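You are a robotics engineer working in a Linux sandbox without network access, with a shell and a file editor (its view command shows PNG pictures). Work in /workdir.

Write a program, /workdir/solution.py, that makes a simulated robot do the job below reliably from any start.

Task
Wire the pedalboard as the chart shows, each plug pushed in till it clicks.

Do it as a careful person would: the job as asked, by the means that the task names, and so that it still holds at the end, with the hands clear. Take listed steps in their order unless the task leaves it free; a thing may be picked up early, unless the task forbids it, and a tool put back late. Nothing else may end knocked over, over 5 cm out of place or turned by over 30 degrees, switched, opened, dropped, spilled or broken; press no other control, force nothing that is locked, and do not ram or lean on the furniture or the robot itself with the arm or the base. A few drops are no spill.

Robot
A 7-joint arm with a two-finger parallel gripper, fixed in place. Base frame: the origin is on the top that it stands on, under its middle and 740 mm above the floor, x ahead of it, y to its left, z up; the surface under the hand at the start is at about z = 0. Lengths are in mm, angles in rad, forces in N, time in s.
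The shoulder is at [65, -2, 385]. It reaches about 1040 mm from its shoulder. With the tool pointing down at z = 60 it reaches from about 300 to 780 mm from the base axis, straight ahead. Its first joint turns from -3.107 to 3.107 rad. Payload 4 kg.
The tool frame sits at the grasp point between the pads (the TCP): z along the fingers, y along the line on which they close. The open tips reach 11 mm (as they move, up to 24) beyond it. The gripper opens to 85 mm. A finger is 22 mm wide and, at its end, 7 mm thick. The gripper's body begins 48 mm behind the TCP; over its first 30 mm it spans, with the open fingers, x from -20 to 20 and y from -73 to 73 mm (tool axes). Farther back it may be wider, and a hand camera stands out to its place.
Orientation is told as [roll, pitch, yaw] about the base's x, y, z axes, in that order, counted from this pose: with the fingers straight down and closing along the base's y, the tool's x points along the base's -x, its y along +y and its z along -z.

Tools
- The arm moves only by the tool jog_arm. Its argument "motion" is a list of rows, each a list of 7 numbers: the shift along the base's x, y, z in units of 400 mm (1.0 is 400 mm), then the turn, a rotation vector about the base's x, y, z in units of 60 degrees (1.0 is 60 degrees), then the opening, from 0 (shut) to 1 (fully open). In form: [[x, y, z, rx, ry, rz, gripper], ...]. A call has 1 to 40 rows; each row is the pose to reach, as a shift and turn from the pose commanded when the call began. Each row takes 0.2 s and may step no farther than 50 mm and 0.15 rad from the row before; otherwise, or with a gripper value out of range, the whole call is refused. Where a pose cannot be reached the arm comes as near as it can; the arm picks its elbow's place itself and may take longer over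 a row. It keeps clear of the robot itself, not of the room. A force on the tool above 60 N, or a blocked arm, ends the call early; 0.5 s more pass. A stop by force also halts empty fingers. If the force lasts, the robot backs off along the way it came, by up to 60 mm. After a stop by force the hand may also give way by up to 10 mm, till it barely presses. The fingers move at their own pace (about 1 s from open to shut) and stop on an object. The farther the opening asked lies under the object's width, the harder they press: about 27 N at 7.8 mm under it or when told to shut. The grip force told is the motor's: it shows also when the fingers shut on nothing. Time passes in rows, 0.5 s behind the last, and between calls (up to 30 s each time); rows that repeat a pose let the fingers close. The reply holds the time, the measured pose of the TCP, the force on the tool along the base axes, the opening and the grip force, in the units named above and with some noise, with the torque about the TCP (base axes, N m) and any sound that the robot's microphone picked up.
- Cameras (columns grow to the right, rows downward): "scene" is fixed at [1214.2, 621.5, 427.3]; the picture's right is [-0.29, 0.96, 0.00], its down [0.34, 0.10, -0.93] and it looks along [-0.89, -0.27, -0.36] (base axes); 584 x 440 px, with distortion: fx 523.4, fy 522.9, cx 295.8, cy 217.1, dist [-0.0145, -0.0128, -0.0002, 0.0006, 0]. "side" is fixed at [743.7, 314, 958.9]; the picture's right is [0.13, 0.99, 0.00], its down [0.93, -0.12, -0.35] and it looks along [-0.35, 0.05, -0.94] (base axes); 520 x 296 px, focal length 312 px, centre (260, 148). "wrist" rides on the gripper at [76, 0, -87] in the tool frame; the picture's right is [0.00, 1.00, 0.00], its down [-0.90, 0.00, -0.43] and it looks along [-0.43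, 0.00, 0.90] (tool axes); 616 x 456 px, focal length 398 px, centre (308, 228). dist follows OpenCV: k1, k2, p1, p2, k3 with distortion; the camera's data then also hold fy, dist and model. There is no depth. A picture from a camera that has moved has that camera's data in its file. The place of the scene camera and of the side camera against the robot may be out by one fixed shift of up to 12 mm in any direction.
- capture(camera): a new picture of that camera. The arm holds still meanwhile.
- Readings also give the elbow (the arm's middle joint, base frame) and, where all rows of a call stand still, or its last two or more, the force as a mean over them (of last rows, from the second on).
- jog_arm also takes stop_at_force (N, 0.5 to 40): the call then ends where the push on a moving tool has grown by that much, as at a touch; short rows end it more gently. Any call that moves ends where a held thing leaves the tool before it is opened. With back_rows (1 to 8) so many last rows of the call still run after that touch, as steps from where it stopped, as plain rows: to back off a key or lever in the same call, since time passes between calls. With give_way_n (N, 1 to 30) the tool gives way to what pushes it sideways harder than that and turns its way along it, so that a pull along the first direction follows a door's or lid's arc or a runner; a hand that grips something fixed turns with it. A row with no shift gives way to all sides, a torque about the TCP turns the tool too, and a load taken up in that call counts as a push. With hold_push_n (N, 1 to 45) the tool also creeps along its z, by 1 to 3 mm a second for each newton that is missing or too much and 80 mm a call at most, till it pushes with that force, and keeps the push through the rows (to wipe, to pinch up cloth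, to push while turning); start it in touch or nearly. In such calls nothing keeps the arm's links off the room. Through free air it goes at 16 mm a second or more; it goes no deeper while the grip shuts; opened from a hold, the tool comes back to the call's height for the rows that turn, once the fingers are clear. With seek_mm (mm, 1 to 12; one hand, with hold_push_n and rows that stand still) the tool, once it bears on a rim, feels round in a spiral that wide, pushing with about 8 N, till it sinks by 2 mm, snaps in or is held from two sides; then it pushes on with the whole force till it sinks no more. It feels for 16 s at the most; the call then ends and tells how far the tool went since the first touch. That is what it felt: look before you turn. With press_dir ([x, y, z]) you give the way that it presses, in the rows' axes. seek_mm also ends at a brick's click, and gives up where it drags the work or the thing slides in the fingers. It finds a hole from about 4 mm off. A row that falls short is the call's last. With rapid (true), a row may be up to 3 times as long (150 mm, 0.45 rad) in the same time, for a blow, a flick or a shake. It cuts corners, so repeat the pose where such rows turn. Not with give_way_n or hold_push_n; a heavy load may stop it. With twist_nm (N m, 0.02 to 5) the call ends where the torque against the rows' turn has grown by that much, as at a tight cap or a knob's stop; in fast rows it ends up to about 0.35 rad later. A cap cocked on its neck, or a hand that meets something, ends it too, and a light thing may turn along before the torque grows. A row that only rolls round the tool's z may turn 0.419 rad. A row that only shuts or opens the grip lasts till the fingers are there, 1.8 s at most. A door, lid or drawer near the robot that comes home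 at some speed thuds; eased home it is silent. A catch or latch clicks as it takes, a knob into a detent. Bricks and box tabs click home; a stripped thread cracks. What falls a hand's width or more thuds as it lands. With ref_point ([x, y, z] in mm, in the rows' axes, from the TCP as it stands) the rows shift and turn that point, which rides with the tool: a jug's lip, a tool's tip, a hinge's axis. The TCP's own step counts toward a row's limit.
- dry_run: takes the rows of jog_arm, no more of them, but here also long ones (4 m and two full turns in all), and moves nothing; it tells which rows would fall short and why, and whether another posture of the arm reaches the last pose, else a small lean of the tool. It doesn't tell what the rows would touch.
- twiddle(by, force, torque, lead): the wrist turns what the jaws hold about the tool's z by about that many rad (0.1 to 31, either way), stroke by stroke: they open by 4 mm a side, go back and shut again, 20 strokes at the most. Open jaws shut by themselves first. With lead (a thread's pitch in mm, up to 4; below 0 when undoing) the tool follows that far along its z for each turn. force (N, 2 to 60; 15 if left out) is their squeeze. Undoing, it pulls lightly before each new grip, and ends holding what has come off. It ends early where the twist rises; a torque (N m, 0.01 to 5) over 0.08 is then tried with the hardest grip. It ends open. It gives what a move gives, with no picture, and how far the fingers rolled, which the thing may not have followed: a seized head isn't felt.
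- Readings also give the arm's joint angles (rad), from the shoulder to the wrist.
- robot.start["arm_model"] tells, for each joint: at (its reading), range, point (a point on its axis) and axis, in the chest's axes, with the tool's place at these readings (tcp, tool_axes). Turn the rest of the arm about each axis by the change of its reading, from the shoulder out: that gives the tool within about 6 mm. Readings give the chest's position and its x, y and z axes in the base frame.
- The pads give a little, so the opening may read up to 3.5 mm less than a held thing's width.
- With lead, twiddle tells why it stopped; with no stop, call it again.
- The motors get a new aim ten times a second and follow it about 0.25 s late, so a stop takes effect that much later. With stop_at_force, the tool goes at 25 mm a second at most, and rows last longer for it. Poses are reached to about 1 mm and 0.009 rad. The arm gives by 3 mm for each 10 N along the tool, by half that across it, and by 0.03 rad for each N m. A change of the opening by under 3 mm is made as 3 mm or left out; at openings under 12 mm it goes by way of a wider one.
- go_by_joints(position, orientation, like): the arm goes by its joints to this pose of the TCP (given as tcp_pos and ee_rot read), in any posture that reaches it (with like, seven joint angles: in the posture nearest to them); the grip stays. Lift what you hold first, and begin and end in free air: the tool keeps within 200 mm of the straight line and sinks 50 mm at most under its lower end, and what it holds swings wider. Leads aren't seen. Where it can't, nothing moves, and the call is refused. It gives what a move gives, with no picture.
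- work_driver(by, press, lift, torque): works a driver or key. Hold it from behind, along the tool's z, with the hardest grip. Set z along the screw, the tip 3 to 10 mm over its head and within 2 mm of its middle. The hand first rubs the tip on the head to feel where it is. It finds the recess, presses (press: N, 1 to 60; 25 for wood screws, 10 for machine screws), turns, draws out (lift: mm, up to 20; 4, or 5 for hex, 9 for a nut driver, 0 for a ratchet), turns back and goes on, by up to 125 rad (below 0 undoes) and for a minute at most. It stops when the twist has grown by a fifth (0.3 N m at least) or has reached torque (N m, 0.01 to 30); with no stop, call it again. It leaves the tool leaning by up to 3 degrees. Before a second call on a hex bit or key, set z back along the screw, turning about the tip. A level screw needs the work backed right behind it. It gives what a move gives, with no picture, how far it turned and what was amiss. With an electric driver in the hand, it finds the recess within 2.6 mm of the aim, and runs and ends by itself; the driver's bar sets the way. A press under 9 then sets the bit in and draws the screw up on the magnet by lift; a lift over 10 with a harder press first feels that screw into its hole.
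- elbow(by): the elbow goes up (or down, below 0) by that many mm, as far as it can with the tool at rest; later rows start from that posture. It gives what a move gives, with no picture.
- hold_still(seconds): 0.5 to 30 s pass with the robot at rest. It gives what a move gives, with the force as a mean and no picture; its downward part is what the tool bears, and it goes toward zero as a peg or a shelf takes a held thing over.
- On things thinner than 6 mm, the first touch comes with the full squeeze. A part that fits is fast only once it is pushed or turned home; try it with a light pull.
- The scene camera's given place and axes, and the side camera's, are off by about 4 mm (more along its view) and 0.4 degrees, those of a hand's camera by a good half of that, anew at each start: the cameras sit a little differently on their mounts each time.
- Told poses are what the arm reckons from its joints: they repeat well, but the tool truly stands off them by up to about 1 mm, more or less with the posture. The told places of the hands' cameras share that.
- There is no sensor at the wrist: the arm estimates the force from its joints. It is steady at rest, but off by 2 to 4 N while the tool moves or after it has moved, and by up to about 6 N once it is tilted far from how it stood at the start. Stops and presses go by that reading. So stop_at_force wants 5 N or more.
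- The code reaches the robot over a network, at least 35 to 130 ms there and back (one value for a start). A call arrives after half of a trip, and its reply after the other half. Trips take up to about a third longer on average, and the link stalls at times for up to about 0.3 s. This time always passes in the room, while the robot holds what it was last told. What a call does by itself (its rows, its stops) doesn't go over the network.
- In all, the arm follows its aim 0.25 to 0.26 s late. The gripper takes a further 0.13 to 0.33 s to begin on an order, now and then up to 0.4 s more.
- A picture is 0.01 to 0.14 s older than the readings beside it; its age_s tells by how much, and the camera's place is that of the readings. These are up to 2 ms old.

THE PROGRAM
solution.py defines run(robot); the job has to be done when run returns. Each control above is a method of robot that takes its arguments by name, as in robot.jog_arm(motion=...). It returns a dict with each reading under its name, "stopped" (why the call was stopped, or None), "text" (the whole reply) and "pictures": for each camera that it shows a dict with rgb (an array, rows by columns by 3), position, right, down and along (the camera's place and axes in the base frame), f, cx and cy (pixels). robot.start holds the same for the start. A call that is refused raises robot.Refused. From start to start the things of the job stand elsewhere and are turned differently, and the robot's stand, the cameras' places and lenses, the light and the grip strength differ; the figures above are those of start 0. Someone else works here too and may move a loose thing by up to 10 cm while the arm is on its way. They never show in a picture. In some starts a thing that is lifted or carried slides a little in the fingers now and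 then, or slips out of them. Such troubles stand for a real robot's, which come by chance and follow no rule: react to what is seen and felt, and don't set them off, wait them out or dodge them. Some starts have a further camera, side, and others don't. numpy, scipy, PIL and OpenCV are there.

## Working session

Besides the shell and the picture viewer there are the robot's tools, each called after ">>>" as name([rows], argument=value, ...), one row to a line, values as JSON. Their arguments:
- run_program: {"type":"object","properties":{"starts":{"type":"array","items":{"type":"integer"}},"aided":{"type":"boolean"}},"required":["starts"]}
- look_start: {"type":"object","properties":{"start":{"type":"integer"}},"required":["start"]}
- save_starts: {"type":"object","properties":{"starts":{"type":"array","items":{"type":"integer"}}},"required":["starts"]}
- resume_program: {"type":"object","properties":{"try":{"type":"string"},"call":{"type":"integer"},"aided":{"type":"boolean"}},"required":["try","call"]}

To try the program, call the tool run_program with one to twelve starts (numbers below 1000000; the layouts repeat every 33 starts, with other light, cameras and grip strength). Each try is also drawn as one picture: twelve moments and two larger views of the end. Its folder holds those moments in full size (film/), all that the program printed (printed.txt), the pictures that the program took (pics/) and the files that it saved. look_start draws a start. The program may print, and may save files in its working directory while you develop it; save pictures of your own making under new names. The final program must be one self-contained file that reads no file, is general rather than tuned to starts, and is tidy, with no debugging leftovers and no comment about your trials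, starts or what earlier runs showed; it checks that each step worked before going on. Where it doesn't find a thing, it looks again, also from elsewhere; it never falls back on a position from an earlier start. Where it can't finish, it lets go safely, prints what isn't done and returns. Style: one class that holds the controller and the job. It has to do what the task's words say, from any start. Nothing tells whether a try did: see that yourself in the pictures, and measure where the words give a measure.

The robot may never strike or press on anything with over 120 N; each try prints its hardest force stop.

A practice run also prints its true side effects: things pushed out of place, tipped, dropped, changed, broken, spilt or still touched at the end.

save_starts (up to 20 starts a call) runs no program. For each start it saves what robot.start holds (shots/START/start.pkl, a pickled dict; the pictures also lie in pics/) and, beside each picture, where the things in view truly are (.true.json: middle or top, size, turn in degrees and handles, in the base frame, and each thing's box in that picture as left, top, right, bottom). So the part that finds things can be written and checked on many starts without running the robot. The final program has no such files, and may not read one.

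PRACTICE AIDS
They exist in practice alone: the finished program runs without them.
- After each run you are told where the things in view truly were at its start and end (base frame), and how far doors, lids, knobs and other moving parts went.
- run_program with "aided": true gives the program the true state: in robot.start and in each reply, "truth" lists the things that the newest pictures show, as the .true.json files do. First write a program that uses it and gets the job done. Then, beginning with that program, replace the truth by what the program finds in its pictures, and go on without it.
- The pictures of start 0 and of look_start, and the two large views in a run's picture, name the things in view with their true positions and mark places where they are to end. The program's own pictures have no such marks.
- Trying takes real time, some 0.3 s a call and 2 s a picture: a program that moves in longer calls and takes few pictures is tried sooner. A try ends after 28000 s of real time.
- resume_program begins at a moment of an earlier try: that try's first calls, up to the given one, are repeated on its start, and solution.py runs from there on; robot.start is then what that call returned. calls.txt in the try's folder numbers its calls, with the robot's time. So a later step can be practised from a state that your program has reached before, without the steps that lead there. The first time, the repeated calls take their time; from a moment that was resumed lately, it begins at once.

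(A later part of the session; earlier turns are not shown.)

>>> run_program(starts=[550022,550257,550489,550724,550957,551190,551425,551658,551891,552093,552328,552565], aided=false)

```text
start 550022: the program ran to its end; ended at 542 s after 292 calls; force stops 0; side effects: none; picture: runs/027_start550022/film.png
truly, at the start (base frame, mm): red patch lead middle [322.0, 80.0, 3.0]; red patch plug middle [245.0, 197.0, 7.0], turned 24.0 degrees; red patch plug middle [289.0, 216.0, 7.0], turned 24.0 degrees; yellow patch lead middle [490.0, 162.0, 3.0]; yellow patch plug middle [380.0, 241.0, 7.0], turned 44.0 degrees; yellow patch plug middle [415.0, 274.0, 7.0], turned 44.0 degrees; blue patch lead middle [528.0, 280.0, 3.0]; blue patch plug middle [412.0, 352.0, 7.0], turned 48.0 degrees; blue patch plug middle [444.0, 388.0, 7.0], turned 48.0 degrees; white patch lead middle [620.0, 336.0, 3.0]; white patch plug middle [497.0, 396.0, 7.0], turned 54.0 degrees; white patch plug middle [525.0, 435.0, 7.0], turned 54.0 degrees; green patch lead middle [697.0, 453.0, 3.0]; green patch plug middle [571.0, 510.0, 7.0], turned 55.0 degrees; green patch plug middle [599.0, 550.0, 7.0], turned 55.0 degrees; pedalboard middle [284.0, 422.0, 43.0], turned 45.0 degrees
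truly, at the end (base frame, mm): red patch lead middle [407.0, 285.0, 32.0]; red patch plug middle [226.0, 274.0, 44.0], turned 42.0 degrees; red patch plug middle [436.0, 462.0, 44.0], turned 41.0 degrees; yellow patch lead middle [326.0, 191.0, 22.0]; yellow patch plug middle [192.0, 243.0, 44.0], turned 42.0 degrees; yellow patch plug middle [288.0, 328.0, 44.0], turned 42.0 degrees; blue patch lead middle [387.0, 245.0, 23.0]; blue patch plug middle [253.0, 298.0, 44.0], turned 42.0 degrees; blue patch plug middle [348.0, 384.0, 44.0], turned 42.0 degrees; white patch lead middle [449.0, 298.0, 23.0]; white patch plug middle [315.0, 352.0, 44.0], turned 42.0 degrees; white patch plug middle [409.0, 439.0, 44.0], turned 42.0 degrees; green patch lead middle [511.0, 352.0, 23.0]; green patch plug middle [376.0, 407.0, 44.0], turned 42.0 degrees; green patch plug middle [470.0, 493.0, 44.0], turned 42.0 degrees; pedalboard middle [275.0, 430.0, 43.0], turned 42.0 degrees
All plugs have clicked in.

start 550257: the program ran to its end; ended at 464 s after 253 calls; force stops 0; side effects: none; picture: runs/027_start550257/film.png
truly, at the start (base frame, mm): red patch lead middle [394.0, 105.0, 3.0]; red patch plug middle [287.0, 194.0, 7.0], turned 40.0 degrees; red patch plug middle [323.0, 225.0, 7.0], turned 40.0 degrees; yellow patch lead middle [478.0, 221.0, 3.0]; yellow patch plug middle [352.0, 269.0, 7.0], turned 59.0 degrees; yellow patch plug middle [377.0, 310.0, 7.0], turned 59.0 degrees; blue patch lead middle [549.0, 250.0, 3.0]; blue patch plug middle [439.0, 330.0, 7.0], turned 44.0 degrees; blue patch plug middle [473.0, 363.0, 7.0], turned 44.0 degrees; white patch lead middle [597.0, 321.0, 3.0]; white patch plug middle [489.0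, 405.0, 7.0], turned 42.0 degrees; white patch plug middle [525.0, 437.0, 7.0], turned 42.0 degrees; green patch lead middle [709.0, 436.0, 3.0]; green patch plug middle [582.0, 490.0, 7.0], turned 57.0 degrees; green patch plug middle [608.0, 530.0, 7.0], turned 57.0 degrees; belt transmitter middle [305.0, -331.0, 76.0], turned 135.0 degrees
truly, at the end (base frame, mm): red patch lead middle [457.0, 314.0, 33.0]; red patch plug middle [277.0, 300.0, 44.0], turned 43.0 degrees; red patch plug middle [483.0, 492.0, 44.0], turned 42.0 degrees; yellow patch lead middle [378.0, 219.0, 22.0]; yellow patch plug middle [243.0, 269.0, 44.0], turned 43.0 degrees; yellow patch plug middle [337.0, 355.0, 44.0], turned 43.0 degrees; blue patch lead middle [438.0, 273.0, 23.0]; blue patch plug middle [303.0, 325.0, 44.0], turned 43.0 degrees; blue patch plug middle [397.0, 411.0, 44.0], turned 43.0 degrees; white patch lead middle [499.0, 327.0, 23.0]; white patch plug middle [364.0, 380.0, 44.0], turned 43.0 degrees; white patch plug middle [458.0, 466.0, 44.0], turned 43.0 degrees; green patch lead middle [559.0, 382.0, 23.0]; green patch plug middle [424.0, 436.0, 44.0], turned 43.0 degrees; green patch plug middle [517.0, 523.0, 44.0], turned 43.0 degrees; pedalboard middle [324.0, 457.0, 43.0], turned 43.0 degrees
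All plugs have clicked in.

start 550489: the program ran to its end; ended at 466 s after 259 calls; force stops 0; side effects: none; picture: runs/027_start550489/film.png
truly, at the start (base frame, mm): red patch lead middle [316.0, 196.0, 3.0]; red patch plug middle [193.0, 264.0, 7.0], turned 51.0 degrees; red patch plug middle [223.0, 301.0, 7.0], turned 51.0 degrees; yellow patch lead middle [355.0, 264.0, 3.0]; yellow patch plug middle [247.0, 344.0, 7.0], turned 43.0 degrees; yellow patch plug middle [282.0, 377.0, 7.0], turned 43.0 degrees; blue patch lead middle [455.0, 353.0, 3.0]; blue patch plug middle [326.0, 376.0, 7.0], turned 65.0 degrees; blue patch plug middle [334.0, 428.0, 7.0], turned 68.0 degrees; white patch lead middle [470.0, 386.0, 6.0]; white patch plug middle [396.0, 506.0, 7.0], turned 23.0 degrees; white patch plug middle [437.0, 512.0, 7.0], turned 28.0 degrees; green patch lead middle [590.0, 495.0, 3.0]; green patch plug middle [479.0, 577.0, 7.0], turned 43.0 degrees; green patch plug middle [514.0, 610.0, 7.0], turned 43.0 degrees; pedalboard middle [204.0, 542.0, 43.0], turned 45.0 degrees
truly, at the end (base frame, mm): red patch lead middle [343.0, 404.0, 33.0]; red patch plug middle [164.0, 384.0, 44.0], turned 45.0 degrees; red patch plug middle [363.0, 583.0, 44.0], turned 45.0 degrees; yellow patch lead middle [268.0, 306.0, 23.0]; yellow patch plug middle [132.0, 351.0, 44.0], turned 45.0 degrees; yellow patch plug middle [222.0, 441.0, 44.0], turned 45.0 degrees; blue patch lead middle [325.0, 362.0, 23.0]; blue patch plug middle [189.0, 409.0, 44.0], turned 45.0 degrees; blue patch plug middle [279.0, 500.0, 44.0], turned 45.0 degrees; white patch lead middle [384.0, 419.0, 23.0]; white patch plug middle [248.0,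 467.0, 44.0], turned 45.0 degrees; white patch plug middle [338.0, 557.0, 44.0], turned 45.0 degrees; green patch lead middle [442.0, 477.0, 23.0]; green patch plug middle [305.0, 525.0, 44.0], turned 45.0 degrees; green patch plug middle [395.0, 616.0, 44.0], turned 45.0 degrees; pedalboard middle [204.0, 542.0, 43.0], turned 45.0 degrees
All plugs have clicked in.

start 550724: the program ran to its end; ended at 471 s after 255 calls; force stops 0; side effects: none; picture: runs/027_start550724/film.png
truly, at the start (base frame, mm): red patch lead middle [261.0, -121.0, 3.0]; red patch plug middle [261.0, 19.0, 7.0], turned -10.0 degrees; red patch plug middle [309.0, 11.0, 7.0], turned -10.0 degrees; yellow patch lead middle [493.0, -133.0, 4.0]; yellow patch plug middle [387.0, -45.0, 7.0], turned 43.0 degrees; yellow patch plug middle [429.0, -17.0, 7.0], turned 39.0 degrees; blue patch lead middle [540.0, -101.0, 8.0]; blue patch plug middle [497.0, 24.0, 7.0], turned -157.0 degrees; blue patch plug middle [561.0, 29.0, 8.0], turned 165.0 degrees; white patch lead middle [608.0, -130.0, 3.0]; white patch plug middle [594.0, 6.0, 7.0], turned -4.0 degrees; white patch plug middle [642.0, 3.0, 7.0], turned -4.0 degrees; green patch lead middle [706.0, -116.0, 3.0]; green patch plug middle [682.0, 20.0, 7.0], turned 0.0 degrees; green patch plug middle [730.0, 20.0, 7.0], turned 0.0 degrees
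truly, at the end (base frame, mm): red patch lead middle [489.0, -8.0, 33.0]; red patch plug middle [359.0, 107.0, 44.0], turned -2.0 degrees; red patch plug middle [641.0, 99.0, 44.0], turned -2.0 degrees; yellow patch lead middle [375.0, -21.0, 24.0]; yellow patch plug middle [313.0, 109.0, 44.0], turned -1.0 degrees; yellow patch plug middle [441.0, 105.0, 44.0], turned -2.0 degrees; blue patch lead middle [439.0, -8.0, 35.0]; blue patch plug middle [395.0, 105.0, 44.0], turned 179.0 degrees; blue patch plug middle [523.0, 101.0, 44.0], turned 178.0 degrees; white patch lead middle [535.0, -28.0, 23.0]; white patch plug middle [477.0, 104.0, 44.0], turned -2.0 degrees; white patch plug middle [605.0, 100.0, 44.0], turned -2.0 degrees; green patch lead middle [618.0, -32.0, 23.0]; green patch plug middle [559.0, 101.0, 44.0], turned -1.0 degrees; green patch plug middle [687.0, 97.0, 44.0], turned -2.0 degrees; pedalboard middle [503.0, 186.0, 43.0], turned -2.0 degrees
All plugs have clicked in.

start 550957: the program ran to its end; ended at 452 s after 252 calls; force stops 0; side effects: none; picture: runs/027_start550957/film.png
truly, at the start (base frame, mm): red patch lead middle [397.0, -200.0, 3.0]; red patch plug middle [336.0, -75.0, 7.0], turned 16.0 degrees; red patch plug middle [381.0, -61.0, 7.0], turned 14.0 degrees; yellow patch lead middle [439.0, -206.0, 6.0]; yellow patch plug middle [465.0, -73.0, 7.0], turned -18.0 degrees; yellow patch plug middle [499.0, -88.0, 7.0], turned -18.0 degrees; blue patch lead middle [539.0, -169.0, 3.0]; blue patch plug middle [576.0, -38.0, 7.0], turned -26.0 degrees; blue patch plug middle [619.0, -59.0, 7.0], turned -26.0 degrees; white patch lead middle [708.0, -226.0, 3.0]; white patch plug middle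 [672.0, -94.0, 7.0], turned 5.0 degrees; white patch plug middle [720.0, -89.0, 7.0], turned 5.0 degrees; green patch lead middle [803.0, -227.0, 3.0]; green patch plug middle [781.0, -91.0, 7.0], turned -1.0 degrees; green patch plug middle [829.0, -91.0, 7.0], turned -1.0 degrees; pedalboard middle [617.0, 93.0, 43.0], turned 1.0 degrees
truly, at the end (base frame, mm): red patch lead middle [617.0, -99.0, 32.0]; red patch plug middle [476.0, 13.0, 44.0], turned 1.0 degrees; red patch plug middle [757.0, 13.0, 44.0], turned -1.0 degrees; yellow patch lead middle [485.0, -113.0, 21.0]; yellow patch plug middle [430.0, 12.0, 44.0], turned 0.0 degrees; yellow patch plug middle [557.0, 13.0, 44.0], turned 0.0 degrees; blue patch lead middle [577.0, -117.0, 22.0]; blue patch plug middle [512.0, 12.0, 44.0], turned 0.0 degrees; blue patch plug middle [639.0, 13.0, 44.0], turned 0.0 degrees; white patch lead middle [656.0, -118.0, 23.0]; white patch plug middle [594.0, 13.0, 44.0], turned 0.0 degrees; white patch plug middle [721.0, 12.0, 44.0], turned 0.0 degrees; green patch lead middle [738.0, -118.0, 23.0]; green patch plug middle [676.0, 14.0, 44.0], turned 0.0 degrees; green patch plug middle [803.0, 14.0, 44.0], turned 0.0 degrees; pedalboard middle [616.0, 96.0, 43.0], turned 0.0 degrees
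All plugs have clicked in.

start 551190: the program ran to its end; ended at 482 s after 267 calls; force stops 0; side effects: none; picture: runs/027_start551190/film.png
truly, at the start (base frame, mm): red patch lead middle [271.0, 156.0, 3.0]; red patch plug middle [158.0, 239.0, 7.0], turned 44.0 degrees; red patch plug middle [192.0, 272.0, 7.0], turned 44.0 degrees; yellow patch lead middle [361.0, 227.0, 3.0]; yellow patch plug middle [267.0, 324.0, 7.0], turned 34.0 degrees; yellow patch plug middle [306.0, 350.0, 7.0], turned 34.0 degrees; blue patch lead middle [476.0, 331.0, 5.0]; blue patch plug middle [353.0, 381.0, 7.0], turned 58.0 degrees; blue patch plug middle [366.0, 413.0, 7.0], turned 61.0 degrees; white patch lead middle [513.0, 371.0, 3.0]; white patch plug middle [426.0, 474.0, 7.0], turned 33.0 degrees; white patch plug middle [463.0, 499.0, 7.0], turned 28.0 degrees; green patch lead middle [617.0, 457.0, 3.0]; green patch plug middle [510.0, 543.0, 7.0], turned 41.0 degrees; green patch plug middle [546.0, 575.0, 7.0], turned 41.0 degrees; pedalboard middle [213.0, 486.0, 43.0], turned 45.0 degrees
truly, at the end (base frame, mm): red patch lead middle [352.0, 349.0, 32.0]; red patch plug middle [173.0, 328.0, 44.0], turned 46.0 degrees; red patch plug middle [371.0, 527.0, 44.0], turned 45.0 degrees; yellow patch lead middle [278.0, 251.0, 22.0]; yellow patch plug middle [141.0, 294.0, 44.0], turned 46.0 degrees; yellow patch plug middle [230.0, 386.0, 44.0], turned 45.0 degrees; blue patch lead middle [335.0, 307.0, 23.0]; blue patch plug middle [198.0, 353.0, 44.0], turned 45.0 degrees; blue patch plug middle [288.0, 444.0, 44.0], turned 45.0 degrees; white patch lead middle [393.0, 364.0, 23.0]; white patch plug middle [256.0,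 411.0, 44.0], turned 45.0 degrees; white patch plug middle [346.0, 502.0, 44.0], turned 45.0 degrees; green patch lead middle [451.0, 421.0, 23.0]; green patch plug middle [314.0, 469.0, 44.0], turned 45.0 degrees; green patch plug middle [404.0, 560.0, 44.0], turned 45.0 degrees; pedalboard middle [213.0, 486.0, 43.0], turned 45.0 degrees
All plugs have clicked in.

start 551425: the program ran to its end; ended at 414 s after 223 calls; force stops 0; side effects: none; picture: runs/027_start551425/film.png
truly, at the start (base frame, mm): red patch lead middle [312.0, 51.0, 3.0]; red patch plug middle [244.0, 173.0, 7.0], turned 19.0 degrees; red patch plug middle [289.0, 189.0, 7.0], turned 19.0 degrees; yellow patch lead middle [484.0, 163.0, 6.0]; yellow patch plug middle [367.0, 214.0, 9.0], turned -108.0 degrees; yellow patch plug middle [387.0, 252.0, 7.0], turned -136.0 degrees; blue patch lead middle [540.0, 227.0, 3.0]; blue patch plug middle [449.0, 326.0, 7.0], turned 35.0 degrees; blue patch plug middle [480.0, 351.0, 7.0], turned 33.0 degrees; white patch lead middle [612.0, 283.0, 3.0]; white patch plug middle [518.0, 384.0, 7.0], turned 33.0 degrees; white patch plug middle [559.0, 410.0, 7.0], turned 33.0 degrees; green patch lead middle [686.0, 376.0, 3.0]; green patch plug middle [576.0, 460.0, 7.0], turned 43.0 degrees; green patch plug middle [612.0, 493.0, 7.0], turned 43.0 degrees
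truly, at the end (base frame, mm): red patch lead middle [481.0, 332.0, 27.0]; red patch plug middle [297.0, 311.0, 44.0], turned 44.0 degrees; red patch plug middle [503.0, 504.0, 44.0], turned 43.0 degrees; yellow patch lead middle [392.0, 240.0, 29.0]; yellow patch plug middle [264.0, 280.0, 44.0], turned -136.0 degrees; yellow patch plug middle [357.0, 367.0, 44.0], turned -137.0 degrees; blue patch lead middle [459.0, 283.0, 28.0]; blue patch plug middle [324.0, 336.0, 44.0], turned 43.0 degrees; blue patch plug middle [417.0, 422.0, 44.0], turned 43.0 degrees; white patch lead middle [507.0, 330.0, 27.0]; white patch plug middle [383.0, 392.0, 44.0], turned 43.0 degrees; white patch plug middle [478.0, 478.0, 44.0], turned 43.0 degrees; green patch lead middle [576.0, 391.0, 23.0]; green patch plug middle [444.0, 447.0, 44.0], turned 43.0 degrees; green patch plug middle [537.0, 534.0, 44.0], turned 43.0 degrees; pedalboard middle [343.0, 468.0, 43.0], turned 43.0 degrees
All plugs have clicked in.

start 551658: the program ran to its end; ended at 516 s after 281 calls; force stops 0; side effects: none; picture: runs/027_start551658/film.png
truly, at the start (base frame, mm): red patch lead middle [437.0, -147.0, 3.0]; red patch plug middle [417.0, -9.0, 7.0], turned -2.0 degrees; red patch plug middle [465.0, -10.0, 7.0], turned -2.0 degrees; yellow patch lead middle [564.0, -178.0, 3.0]; yellow patch plug middle [539.0, -46.0, 7.0], turned 0.0 degrees; yellow patch plug middle [587.0, -45.0, 7.0], turned 0.0 degrees; blue patch lead middle [642.0, -159.0, 3.0]; blue patch plug middle [618.0, -25.0, 7.0], turned 0.0 degrees; blue patch plug middle [666.0, -25.0, 7.0], turned 0.0 degrees; white patch lead middle [734.0, -181.0, 3.0]; white patch plug middle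 [700.0, -49.0, 7.0], turned 4.0 degrees; white patch plug middle [748.0, -45.0, 7.0], turned 4.0 degrees; green patch lead middle [858.0, -209.0, 3.0]; green patch plug middle [830.0, -74.0, 7.0], turned 2.0 degrees; green patch plug middle [878.0, -73.0, 7.0], turned 2.0 degrees; pedalboard middle [649.0, 144.0, 43.0], turned 1.0 degrees
truly, at the end (base frame, mm): red patch lead middle [655.0, -52.0, 32.0]; red patch plug middle [510.0, 58.0, 44.0], turned 1.0 degrees; red patch plug middle [792.0, 63.0, 44.0], turned 1.0 degrees; yellow patch lead middle [533.0, -70.0, 22.0]; yellow patch plug middle [465.0, 55.0, 44.0], turned 2.0 degrees; yellow patch plug middle [592.0, 60.0, 44.0], turned 1.0 degrees; blue patch lead middle [614.0, -70.0, 23.0]; blue patch plug middle [547.0, 58.0, 44.0], turned 2.0 degrees; blue patch plug middle [674.0, 61.0, 44.0], turned 1.0 degrees; white patch lead middle [694.0, -69.0, 23.0]; white patch plug middle [629.0, 60.0, 44.0], turned 2.0 degrees; white patch plug middle [756.0, 62.0, 44.0], turned 1.0 degrees; green patch lead middle [776.0, -68.0, 23.0]; green patch plug middle [710.0, 62.0, 44.0], turned 2.0 degrees; green patch plug middle [838.0, 65.0, 44.0], turned 1.0 degrees; pedalboard middle [649.0, 144.0, 43.0], turned 1.0 degrees
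All plugs have clicked in.

start 551891: the program ran to its end; ended at 469 s after 257 calls; force stops 0; side effects: none; picture: runs/027_start551891/film.png
truly, at the start (base frame, mm): red patch lead middle [537.0, 100.0, 3.0]; red patch plug middle [403.0, 141.0, 7.0], turned 63.0 degrees; red patch plug middle [425.0, 184.0, 7.0], turned 63.0 degrees; yellow patch lead middle [573.0, 158.0, 4.0]; yellow patch plug middle [459.0, 231.0, 7.0], turned 49.0 degrees; yellow patch plug middle [489.0, 261.0, 7.0], turned 47.0 degrees; blue patch lead middle [629.0, 219.0, 3.0]; blue patch plug middle [523.0, 300.0, 7.0], turned 45.0 degrees; blue patch plug middle [554.0, 336.0, 7.0], turned 38.0 degrees; white patch lead middle [739.0, 251.0, 3.0]; white patch plug middle [626.0, 328.0, 7.0], turned 46.0 degrees; white patch plug middle [660.0, 362.0, 7.0], turned 46.0 degrees; green patch lead middle [766.0, 347.0, 3.0]; green patch plug middle [655.0, 428.0, 7.0], turned 44.0 degrees; green patch plug middle [689.0, 462.0, 7.0], turned 44.0 degrees; pedalboard middle [447.0, 437.0, 43.0], turned 43.0 degrees
truly, at the end (base frame, mm): red patch lead middle [580.0, 294.0, 32.0]; red patch plug middle [400.0, 280.0, 44.0], turned 43.0 degrees; red patch plug middle [607.0, 471.0, 44.0], turned 42.0 degrees; yellow patch lead middle [500.0, 199.0, 23.0]; yellow patch plug middle [366.0, 250.0, 44.0], turned 43.0 degrees; yellow patch plug middle [460.0, 336.0, 44.0], turned 42.0 degrees; blue patch lead middle [561.0, 252.0, 22.0]; blue patch plug middle [427.0, 304.0, 44.0], turned 43.0 degrees; blue patch plug middle [520.0, 391.0, 44.0], turned 42.0 degrees; white patch lead middle [621.0, 307.0, 23.0]; white patch plug middle [486.0,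 361.0, 44.0], turned 43.0 degrees; white patch plug middle [580.0, 447.0, 44.0], turned 42.0 degrees; green patch lead middle [681.0, 362.0, 23.0]; green patch plug middle [547.0, 416.0, 44.0], turned 43.0 degrees; green patch plug middle [641.0, 503.0, 44.0], turned 42.0 degrees; pedalboard middle [447.0, 437.0, 43.0], turned 43.0 degrees
All plugs have clicked in.

start 552093: the program ran to its end; ended at 481 s after 261 calls; force stops 0; side effects: none; picture: runs/027_start552093/film.png
truly, at the start (base frame, mm): red patch lead middle [278.0, 189.0, 3.0]; red patch plug middle [181.0, 290.0, 7.0], turned 34.0 degrees; red patch plug middle [221.0, 317.0, 7.0], turned 34.0 degrees; yellow patch lead middle [372.0, 319.0, 5.0]; yellow patch plug middle [247.0, 373.0, 7.0], turned 57.0 degrees; yellow patch plug middle [275.0, 410.0, 7.0], turned 55.0 degrees; blue patch lead middle [422.0, 353.0, 4.0]; blue patch plug middle [320.0, 440.0, 7.0], turned 41.0 degrees; blue patch plug middle [355.0, 474.0, 7.0], turned 37.0 degrees; white patch lead middle [503.0, 426.0, 3.0]; white patch plug middle [398.0, 514.0, 7.0], turned 40.0 degrees; white patch plug middle [435.0, 545.0, 7.0], turned 40.0 degrees; green patch lead middle [598.0, 511.0, 3.0]; green patch plug middle [487.0, 592.0, 7.0], turned 44.0 degrees; green patch plug middle [522.0, 626.0, 7.0], turned 44.0 degrees; pedalboard middle [221.0, 550.0, 43.0], turned 45.0 degrees
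truly, at the end (base frame, mm): red patch lead middle [360.0, 411.0, 33.0]; red patch plug middle [180.0, 391.0, 44.0], turned 45.0 degrees; red patch plug middle [380.0, 590.0, 44.0], turned 44.0 degrees; yellow patch lead middle [283.0, 313.0, 25.0]; yellow patch plug middle [147.0, 360.0, 44.0], turned 45.0 degrees; yellow patch plug middle [238.0, 449.0, 44.0], turned 45.0 degrees; blue patch lead middle [340.0, 369.0, 22.0]; blue patch plug middle [205.0, 417.0, 44.0], turned 45.0 degrees; blue patch plug middle [296.0, 507.0, 44.0], turned 45.0 degrees; white patch lead middle [400.0, 426.0, 23.0]; white patch plug middle [263.0, 475.0, 44.0], turned 45.0 degrees; white patch plug middle [354.0, 565.0, 44.0], turned 45.0 degrees; green patch lead middle [459.0, 483.0, 23.0]; green patch plug middle [322.0, 532.0, 44.0], turned 45.0 degrees; green patch plug middle [412.0, 623.0, 44.0], turned 45.0 degrees; pedalboard middle [221.0, 550.0, 43.0], turned 45.0 degrees
All plugs have clicked in.

start 552328: the program ran to its end; ended at 412 s after 230 calls; force stops 0; side effects: none; picture: runs/027_start552328/film.png
truly, at the start (base frame, mm): red patch lead middle [399.0, 228.0, 4.0]; red patch plug middle [256.0, 246.0, 7.0], turned 73.0 degrees; red patch plug middle [277.0, 289.0, 7.0], turned 73.0 degrees; yellow patch lead middle [430.0, 281.0, 4.0]; yellow patch plug middle [308.0, 339.0, 7.0], turned 54.0 degrees; yellow patch plug middle [337.0, 379.0, 7.0], turned 53.0 degrees; blue patch lead middle [481.0, 342.0, 3.0]; blue patch plug middle [384.0, 438.0, 7.0], turned 35.0 degrees; blue patch plug middle [423.0, 466.0, 7.0], turned 35.0 degrees; white patch lead middle [566.0, 422.0, 4.0]; white patch plug middle [465.0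, 515.0, 7.0], turned 38.0 degrees; white patch plug middle [505.0, 544.0, 7.0], turned 34.0 degrees; green patch lead middle [600.0, 483.0, 5.0]; green patch plug middle [539.0, 604.0, 7.0], turned 20.0 degrees; green patch plug middle [568.0, 618.0, 7.0], turned 19.0 degrees; wiring chart middle [151.0, 698.0, 133.0], turned 45.0 degrees
truly, at the end (base frame, mm): red patch lead middle [436.0, 425.0, 32.0]; red patch plug middle [256.0, 408.0, 44.0], turned 44.0 degrees; red patch plug middle [459.0, 603.0, 44.0], turned 43.0 degrees; yellow patch lead middle [358.0, 328.0, 23.0]; yellow patch plug middle [223.0, 376.0, 44.0], turned 44.0 degrees; yellow patch plug middle [315.0, 465.0, 44.0], turned 44.0 degrees; blue patch lead middle [419.0, 385.0, 23.0]; blue patch plug middle [282.0, 433.0, 44.0], turned 44.0 degrees; blue patch plug middle [374.0, 522.0, 44.0], turned 44.0 degrees; white patch lead middle [473.0, 440.0, 23.0]; white patch plug middle [341.0, 490.0, 44.0], turned 44.0 degrees; white patch plug middle [433.0, 578.0, 44.0], turned 44.0 degrees; green patch lead middle [528.0, 488.0, 25.0]; green patch plug middle [401.0, 546.0, 44.0], turned 44.0 degrees; green patch plug middle [493.0, 635.0, 44.0], turned 43.0 degrees; pedalboard middle [300.0, 566.0, 43.0], turned 44.0 degrees
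All plugs have clicked in.

start 552565: the program ran to its end; ended at 424 s after 224 calls; force stops 0; side effects: none; picture: runs/027_start552565/film.png
truly, at the start (base frame, mm): red patch lead middle [397.0, 76.0, 3.0]; red patch plug middle [309.0, 185.0, 7.0], turned 29.0 degrees; red patch plug middle [351.0, 208.0, 7.0], turned 29.0 degrees; yellow patch lead middle [479.0, 184.0, 3.0]; yellow patch plug middle [384.0, 279.0, 7.0], turned 35.0 degrees; yellow patch plug middle [423.0, 307.0, 7.0], turned 35.0 degrees; blue patch lead middle [568.0, 264.0, 3.0]; blue patch plug middle [470.0, 360.0, 7.0], turned 36.0 degrees; blue patch plug middle [509.0, 388.0, 7.0], turned 36.0 degrees; white patch lead middle [678.0, 355.0, 3.0]; white patch plug middle [559.0, 424.0, 7.0], turned 50.0 degrees; white patch plug middle [590.0, 460.0, 7.0], turned 50.0 degrees; green patch lead middle [723.0, 425.0, 3.0]; green patch plug middle [606.0, 498.0, 7.0], turned 48.0 degrees; green patch plug middle [639.0, 534.0, 7.0], turned 48.0 degrees
truly, at the end (base frame, mm): red patch lead middle [508.0, 373.0, 32.0]; red patch plug middle [328.0, 354.0, 44.0], turned 44.0 degrees; red patch plug middle [529.0, 551.0, 44.0], turned 44.0 degrees; yellow patch lead middle [432.0, 275.0, 22.0]; yellow patch plug middle [296.0, 321.0, 44.0], turned 45.0 degrees; yellow patch plug middle [387.0, 411.0, 44.0], turned 44.0 degrees; blue patch lead middle [490.0, 332.0, 23.0]; blue patch plug middle [354.0, 379.0, 44.0], turned 45.0 degrees; blue patch plug middle [445.0, 469.0, 44.0], turned 44.0 degrees; white patch lead middle [549.0, 388.0, 23.0]; white patch plug middle [412.0, 437.0, 44.0], turned 45.0 degrees; white patch plug middle [503.0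, 527.0, 44.0], turned 44.0 degrees; green patch lead middle [607.0, 444.0, 23.0]; green patch plug middle [471.0, 494.0, 44.0], turned 45.0 degrees; green patch plug middle [563.0, 583.0, 44.0], turned 44.0 degrees; pedalboard middle [370.0, 512.0, 43.0], turned 45.0 degrees
All plugs have clicked in.
```

```bash
cd /workdir && cat > v27.py <<'E'
import numpy as np
# start: board (x,y,deg), then red, yellow, blue, white, green plug pairs (true end positions)
D={550022:((275,430,42),[226,274,436,462, 192,243,288,328, 253,298,348,384, 315,352,409,439, 376,407,470,493]),
550257:((324,457,43),[277,300,483,492, 243,269,337,355, 303,325,397,411, 364,380,458,466, 424,436,517,523]),
550489:((204,542,45),[164,384,363,583, 132,351,222,441, 189,409,279,500, 248,467,338,557, 305,525,395,616]),
550724:((503,186,-2),[359,107,641,99, 313,109,441,105, 395,105,523,101, 477,104,605,100, 559,101,687,97]),
550957:((616,96,0),[476,13,757,13, 430,12,557,13, 512,12,639,13, 594,13,721,12, 676,14,803,14]),
551190:((213,486,45),[173,328,371,527, 141,294,230,386, 198,353,288,444, 256,411,346,502, 314,469,404,560]),
551425:((343,468,43),[297,311,503,504, 264,280,357,367, 324,336,417,422, 383,392,478,478, 444,447,537,534]),
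551658:((649,144,1),[510,58,792,63, 465,55,592,60, 547,58,674,61, 629,60,756,62, 710,62,838,65]),
551891:((447,437,43),[400,280,607,471, 366,250,460,336, 427,304,520,391, 486,361,580,447, 547,416,641,503]),
552093:((221,550,45),[180,391,380,590, 147,360,238,449, 205,417,296,507, 263,475,354,565, 322,532,412,623]),
552328:((300,566,44),[256,408,459,603, 223,376,315,465, 282,433,374,522, 341,490,433,578, 401,546,493,635]),
552565:((370,512,45),[328,354,529,551, 296,321,387,411, 354,379,445,469, 412,437,503,527, 471,494,563,583])}
J=(((np.arange(6)-2.5)*82)[:,None]+[-18,18]).ravel()
for s,((x,y,a),p) in D.items():
    p=np.array(p,float).reshape(-1,2)-[x,y]; a=np.radians(a)
    u=p@[np.cos(a),np.sin(a)]; n=p@[-np.sin(a),np.cos(a)]
    k=np.polyfit(u,n,1); n=n-k[0]*u
    o=['-']*12
    for i,v in enumerate(u): o[np.argmin(abs(J-v))]='rybwg'[i//2]
    print(s,''.join(o),'du max %.1f'%max(abs(J-v).min() for v in u),'n %.1f..%.1f'%(n.min(),n.max()))
E
python3 v27.py; ls runs/027_start550022 runs/027_start550022/film
```

```text
550022 -yrbywbgwrg- du max 0.7 n -84.7..-82.9
550257 -yrbywbgwrg- du max 1.1 n -84.4..-82.3
550489 -yrbywbgwrg- du max 1.1 n -84.3..-82.8
550724 -yrbywbgwrg- du max 0.2 n -84.4..-82.7
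550957 -yrbywbgwrg- du max 1.0 n -84.3..-82.2
551190 -yrbywbgwrg- du max 1.0 n -84.1..-82.5
551425 -yrbywbgwrg- du max 1.1 n -84.6..-82.6
551658 -yrbywbgwrg- du max 1.5 n -84.8..-82.7
551891 -yrbywbgwrg- du max 1.0 n -84.2..-82.3
552093 -yrbywbgwrg- du max 0.4 n -83.9..-82.7
552328 -yrbywbgwrg- du max 1.0 n -84.3..-83.0
552565 -yrbywbgwrg- du max 1.0 n -84.7..-82.5
runs/027_start550022:
calls.txt
film
film.png
pics
printed.txt
solution.py

runs/027_start550022/film:
00_0s.png
01_26s.png
02_50s.png
03_78s.png
04_109s.png
05_143s.png
06_174s.png
07_224s.png
08_288s.png
09_367s.png
10_461s.png
11_542s.png
```

View /workdir/runs/027_start550022/film.png

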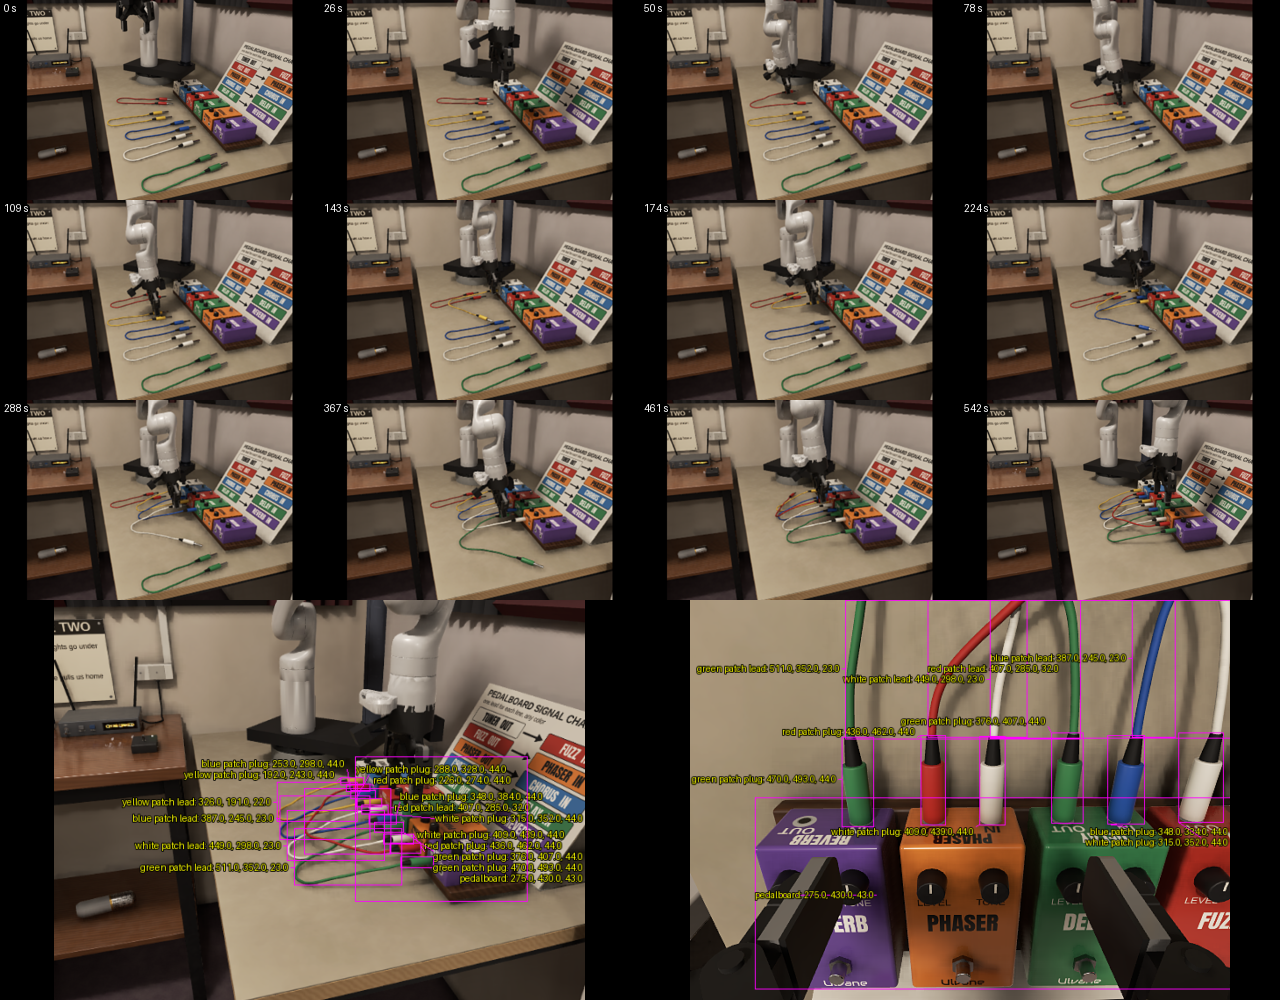

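```bash
cd /workdir && head -c 1500 runs/027_start550022/calls.txt; echo; ls runs/027_start550022/pics | head -5; for d in runs/027_*; do echo $d $(wc -l < $d/calls.txt) thud:$(grep -ci thud $d/calls.txt) left:$(grep -ciE 'left the|leaves|slip' $d/calls.txt) stopped:$(grep -ci 'stopped' $d/calls.txt) pushes:$(grep -c give_way $d/calls.txt) $(cmp -s $d/solution.py solution.py && echo same); done
python3 - <<'E'
import glob,cv2,numpy as np
ims=[]
for d in sorted(glob.glob('runs/027_*')):
    f=[p for p in sorted(glob.glob(d+'/pics/*wrist*')) if not p.endswith('.json') and not p.split('/')[-1].startswith('000')]
    im=cv2.resize(cv2.imread(f[0]),(480,355)); cv2.putText(im,d[-6:],(5,345),0,.7,(0,255,255),2); ims.append(im)
cv2.imwrite('charts27.png',np.vstack([np.hstack(ims[i:i+4]) for i in (0,4,8)]))
E
```

```text
1 5.6 s jog_arm
2 8.2 s jog_arm
3 9.8 s jog_arm
4 9.9 s capture
5 12.1 s jog_arm
6 12.2 s capture
7 14.5 s jog_arm
8 14.7 s capture
9 16.8 s jog_arm
10 16.9 s capture
11 19.2 s jog_arm
12 19.3 s capture
13 21.0 s jog_arm
14 21.1 s capture
15 23.5 s jog_arm
16 23.6 s capture
17 26.4 s jog_arm
18 26.5 s capture
19 28.6 s jog_arm
20 28.7 s capture
21 31.6 s jog_arm
22 31.8 s capture
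23 33.9 s dry_run
24 36.3 s jog_arm
25 37.1 s jog_arm
26 42.5 s jog_arm
27 43.3 s jog_arm
28 44.7 s jog_arm
29 44.8 s dry_run
30 50.3 s jog_arm
31 51.7 s jog_arm
32 53.1 s jog_arm
33 57.5 s jog_arm
34 59.2 s jog_arm
35 59.3 s capture
36 61.7 s jog_arm
37 61.8 s capture
38 63.6 s jog_arm
39 63.7 s capture
40 67.1 s jog_arm
41 67.2 s capture
42 69.7 s dry_run
43 72.2 s jog_arm
44 73.0 s jog_arm
45 78.3 s jog_arm
46 79.2 s jog_arm
47 80.5 s jog_arm
48 80.7 s dry_run
49 85.5 s jog_arm
50 87.1 s jog_arm
51 88.6 s jog_arm
52 93.0 s jog_arm
53 94.7 s jog_arm
54 94.8 s capture
55 97.2 s jog_arm
56 97.3 s capture
57 99.6 s jog_arm
58 99.7 s capture
59 101.8 s dry_run
60 103.3 s jog_arm
61 104.1 s jog_arm
62 109.5 s jog_arm
63 110.2 s jog_arm
64 111.7 s jog_arm
65 120.4 s jog_arm
66 120.5 s capture
67 121.9 s jog_arm
68 122.8 s jog_arm
69 124.6 s jog_arm
70 126.5 s jog_arm
71 127.2 s jog_arm
72 128.1 s jog_arm
73 128.8 s jog_arm
74 130.9 s jog_arm
75 133.9 s jog_arm
76 135.4 s jog_arm
77 135.5 s capture
78 136.9 s jog_arm
79 137.7 s jog_arm
80 141.9 s jog_arm
81 143.3 s jog_arm
82 144.3 s jog_arm
83 145.1 s jo
000_scene.json
000_scene.png
000_side.json
000_side.png
000_wrist.json
runs/027_start550022 292 thud:0 left:0 stopped:0 pushes:0 same
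runs/027_start550257 253 thud:0 left:0 stopped:0 pushes:0 same
runs/027_start550489 259 thud:0 left:0 stopped:0 pushes:0 same
runs/027_start550724 255 thud:0 left:0 stopped:0 pushes:0 same
runs/027_start550957 252 thud:0 left:0 stopped:0 pushes:0 same
runs/027_start551190 267 thud:0 left:0 stopped:0 pushes:0 same
runs/027_start551425 223 thud:0 left:0 stopped:0 pushes:0 same
runs/027_start551658 281 thud:0 left:0 stopped:0 pushes:0 same
runs/027_start551891 257 thud:0 left:0 stopped:0 pushes:0 same
runs/027_start552093 261 thud:0 left:0 stopped:0 pushes:0 same
runs/027_start552328 230 thud:0 left:0 stopped:0 pushes:0 same
runs/027_start552565 224 thud:0 left:0 stopped:0 pushes:0 same
```

View /workdir/charts27.png

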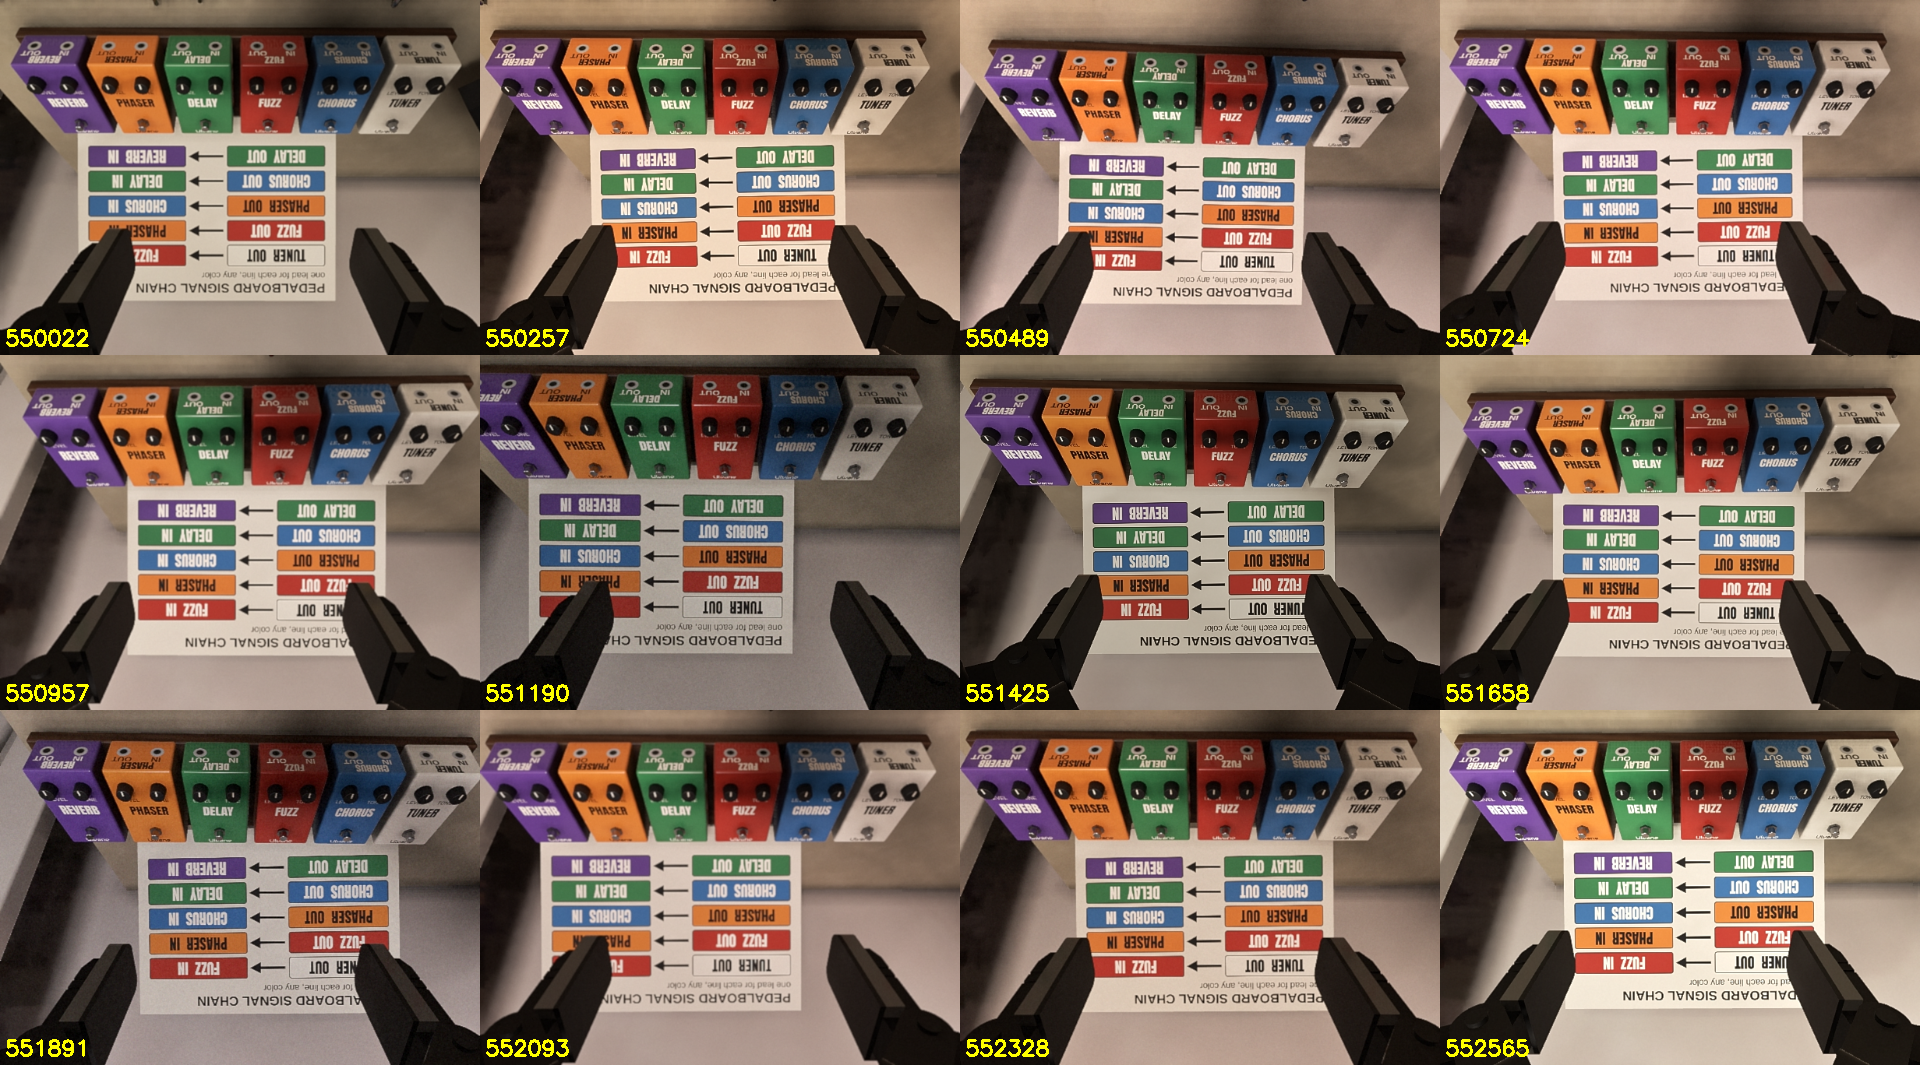

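```bash
cd /workdir && for d in runs/027_*; do echo $d dry:$(grep -c dry_run $d/calls.txt) pics:$(grep -c capture $d/calls.txt) joints:$(grep -c go_by $d/calls.txt); done
python3 - <<'E'
import glob,cv2,numpy as np
for s in (550022,551658):
    d='runs/027_start%d'%s
    f=[p for p in sorted(glob.glob(d+'/pics/*wrist*')) if not p.endswith('.json')][6:]
    ims=[]
    for p in f:
        im=cv2.resize(cv2.imread(p),(246,182)); cv2.putText(im,p.split('/')[-1][:3],(3,176),0,.5,(0,255,255),2); ims.append(im)
    while len(ims)%8: ims.append(ims[0]*0)
    cv2.imwrite('seq%d.png'%s,np.vstack([np.hstack(ims[i:i+8]) for i in range(0,len(ims),8)]))
E
```

```text
runs/027_start550022 dry:14 pics:50 joints:0
runs/027_start550257 dry:14 pics:45 joints:0
runs/027_start550489 dry:14 pics:47 joints:0
runs/027_start550724 dry:14 pics:47 joints:0
runs/027_start550957 dry:11 pics:43 joints:0
runs/027_start551190 dry:26 pics:46 joints:0
runs/027_start551425 dry:10 pics:40 joints:0
runs/027_start551658 dry:16 pics:50 joints:0
runs/027_start551891 dry:14 pics:46 joints:0
runs/027_start552093 dry:14 pics:46 joints:0
runs/027_start552328 dry:10 pics:40 joints:0
runs/027_start552565 dry:10 pics:40 joints:0
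```

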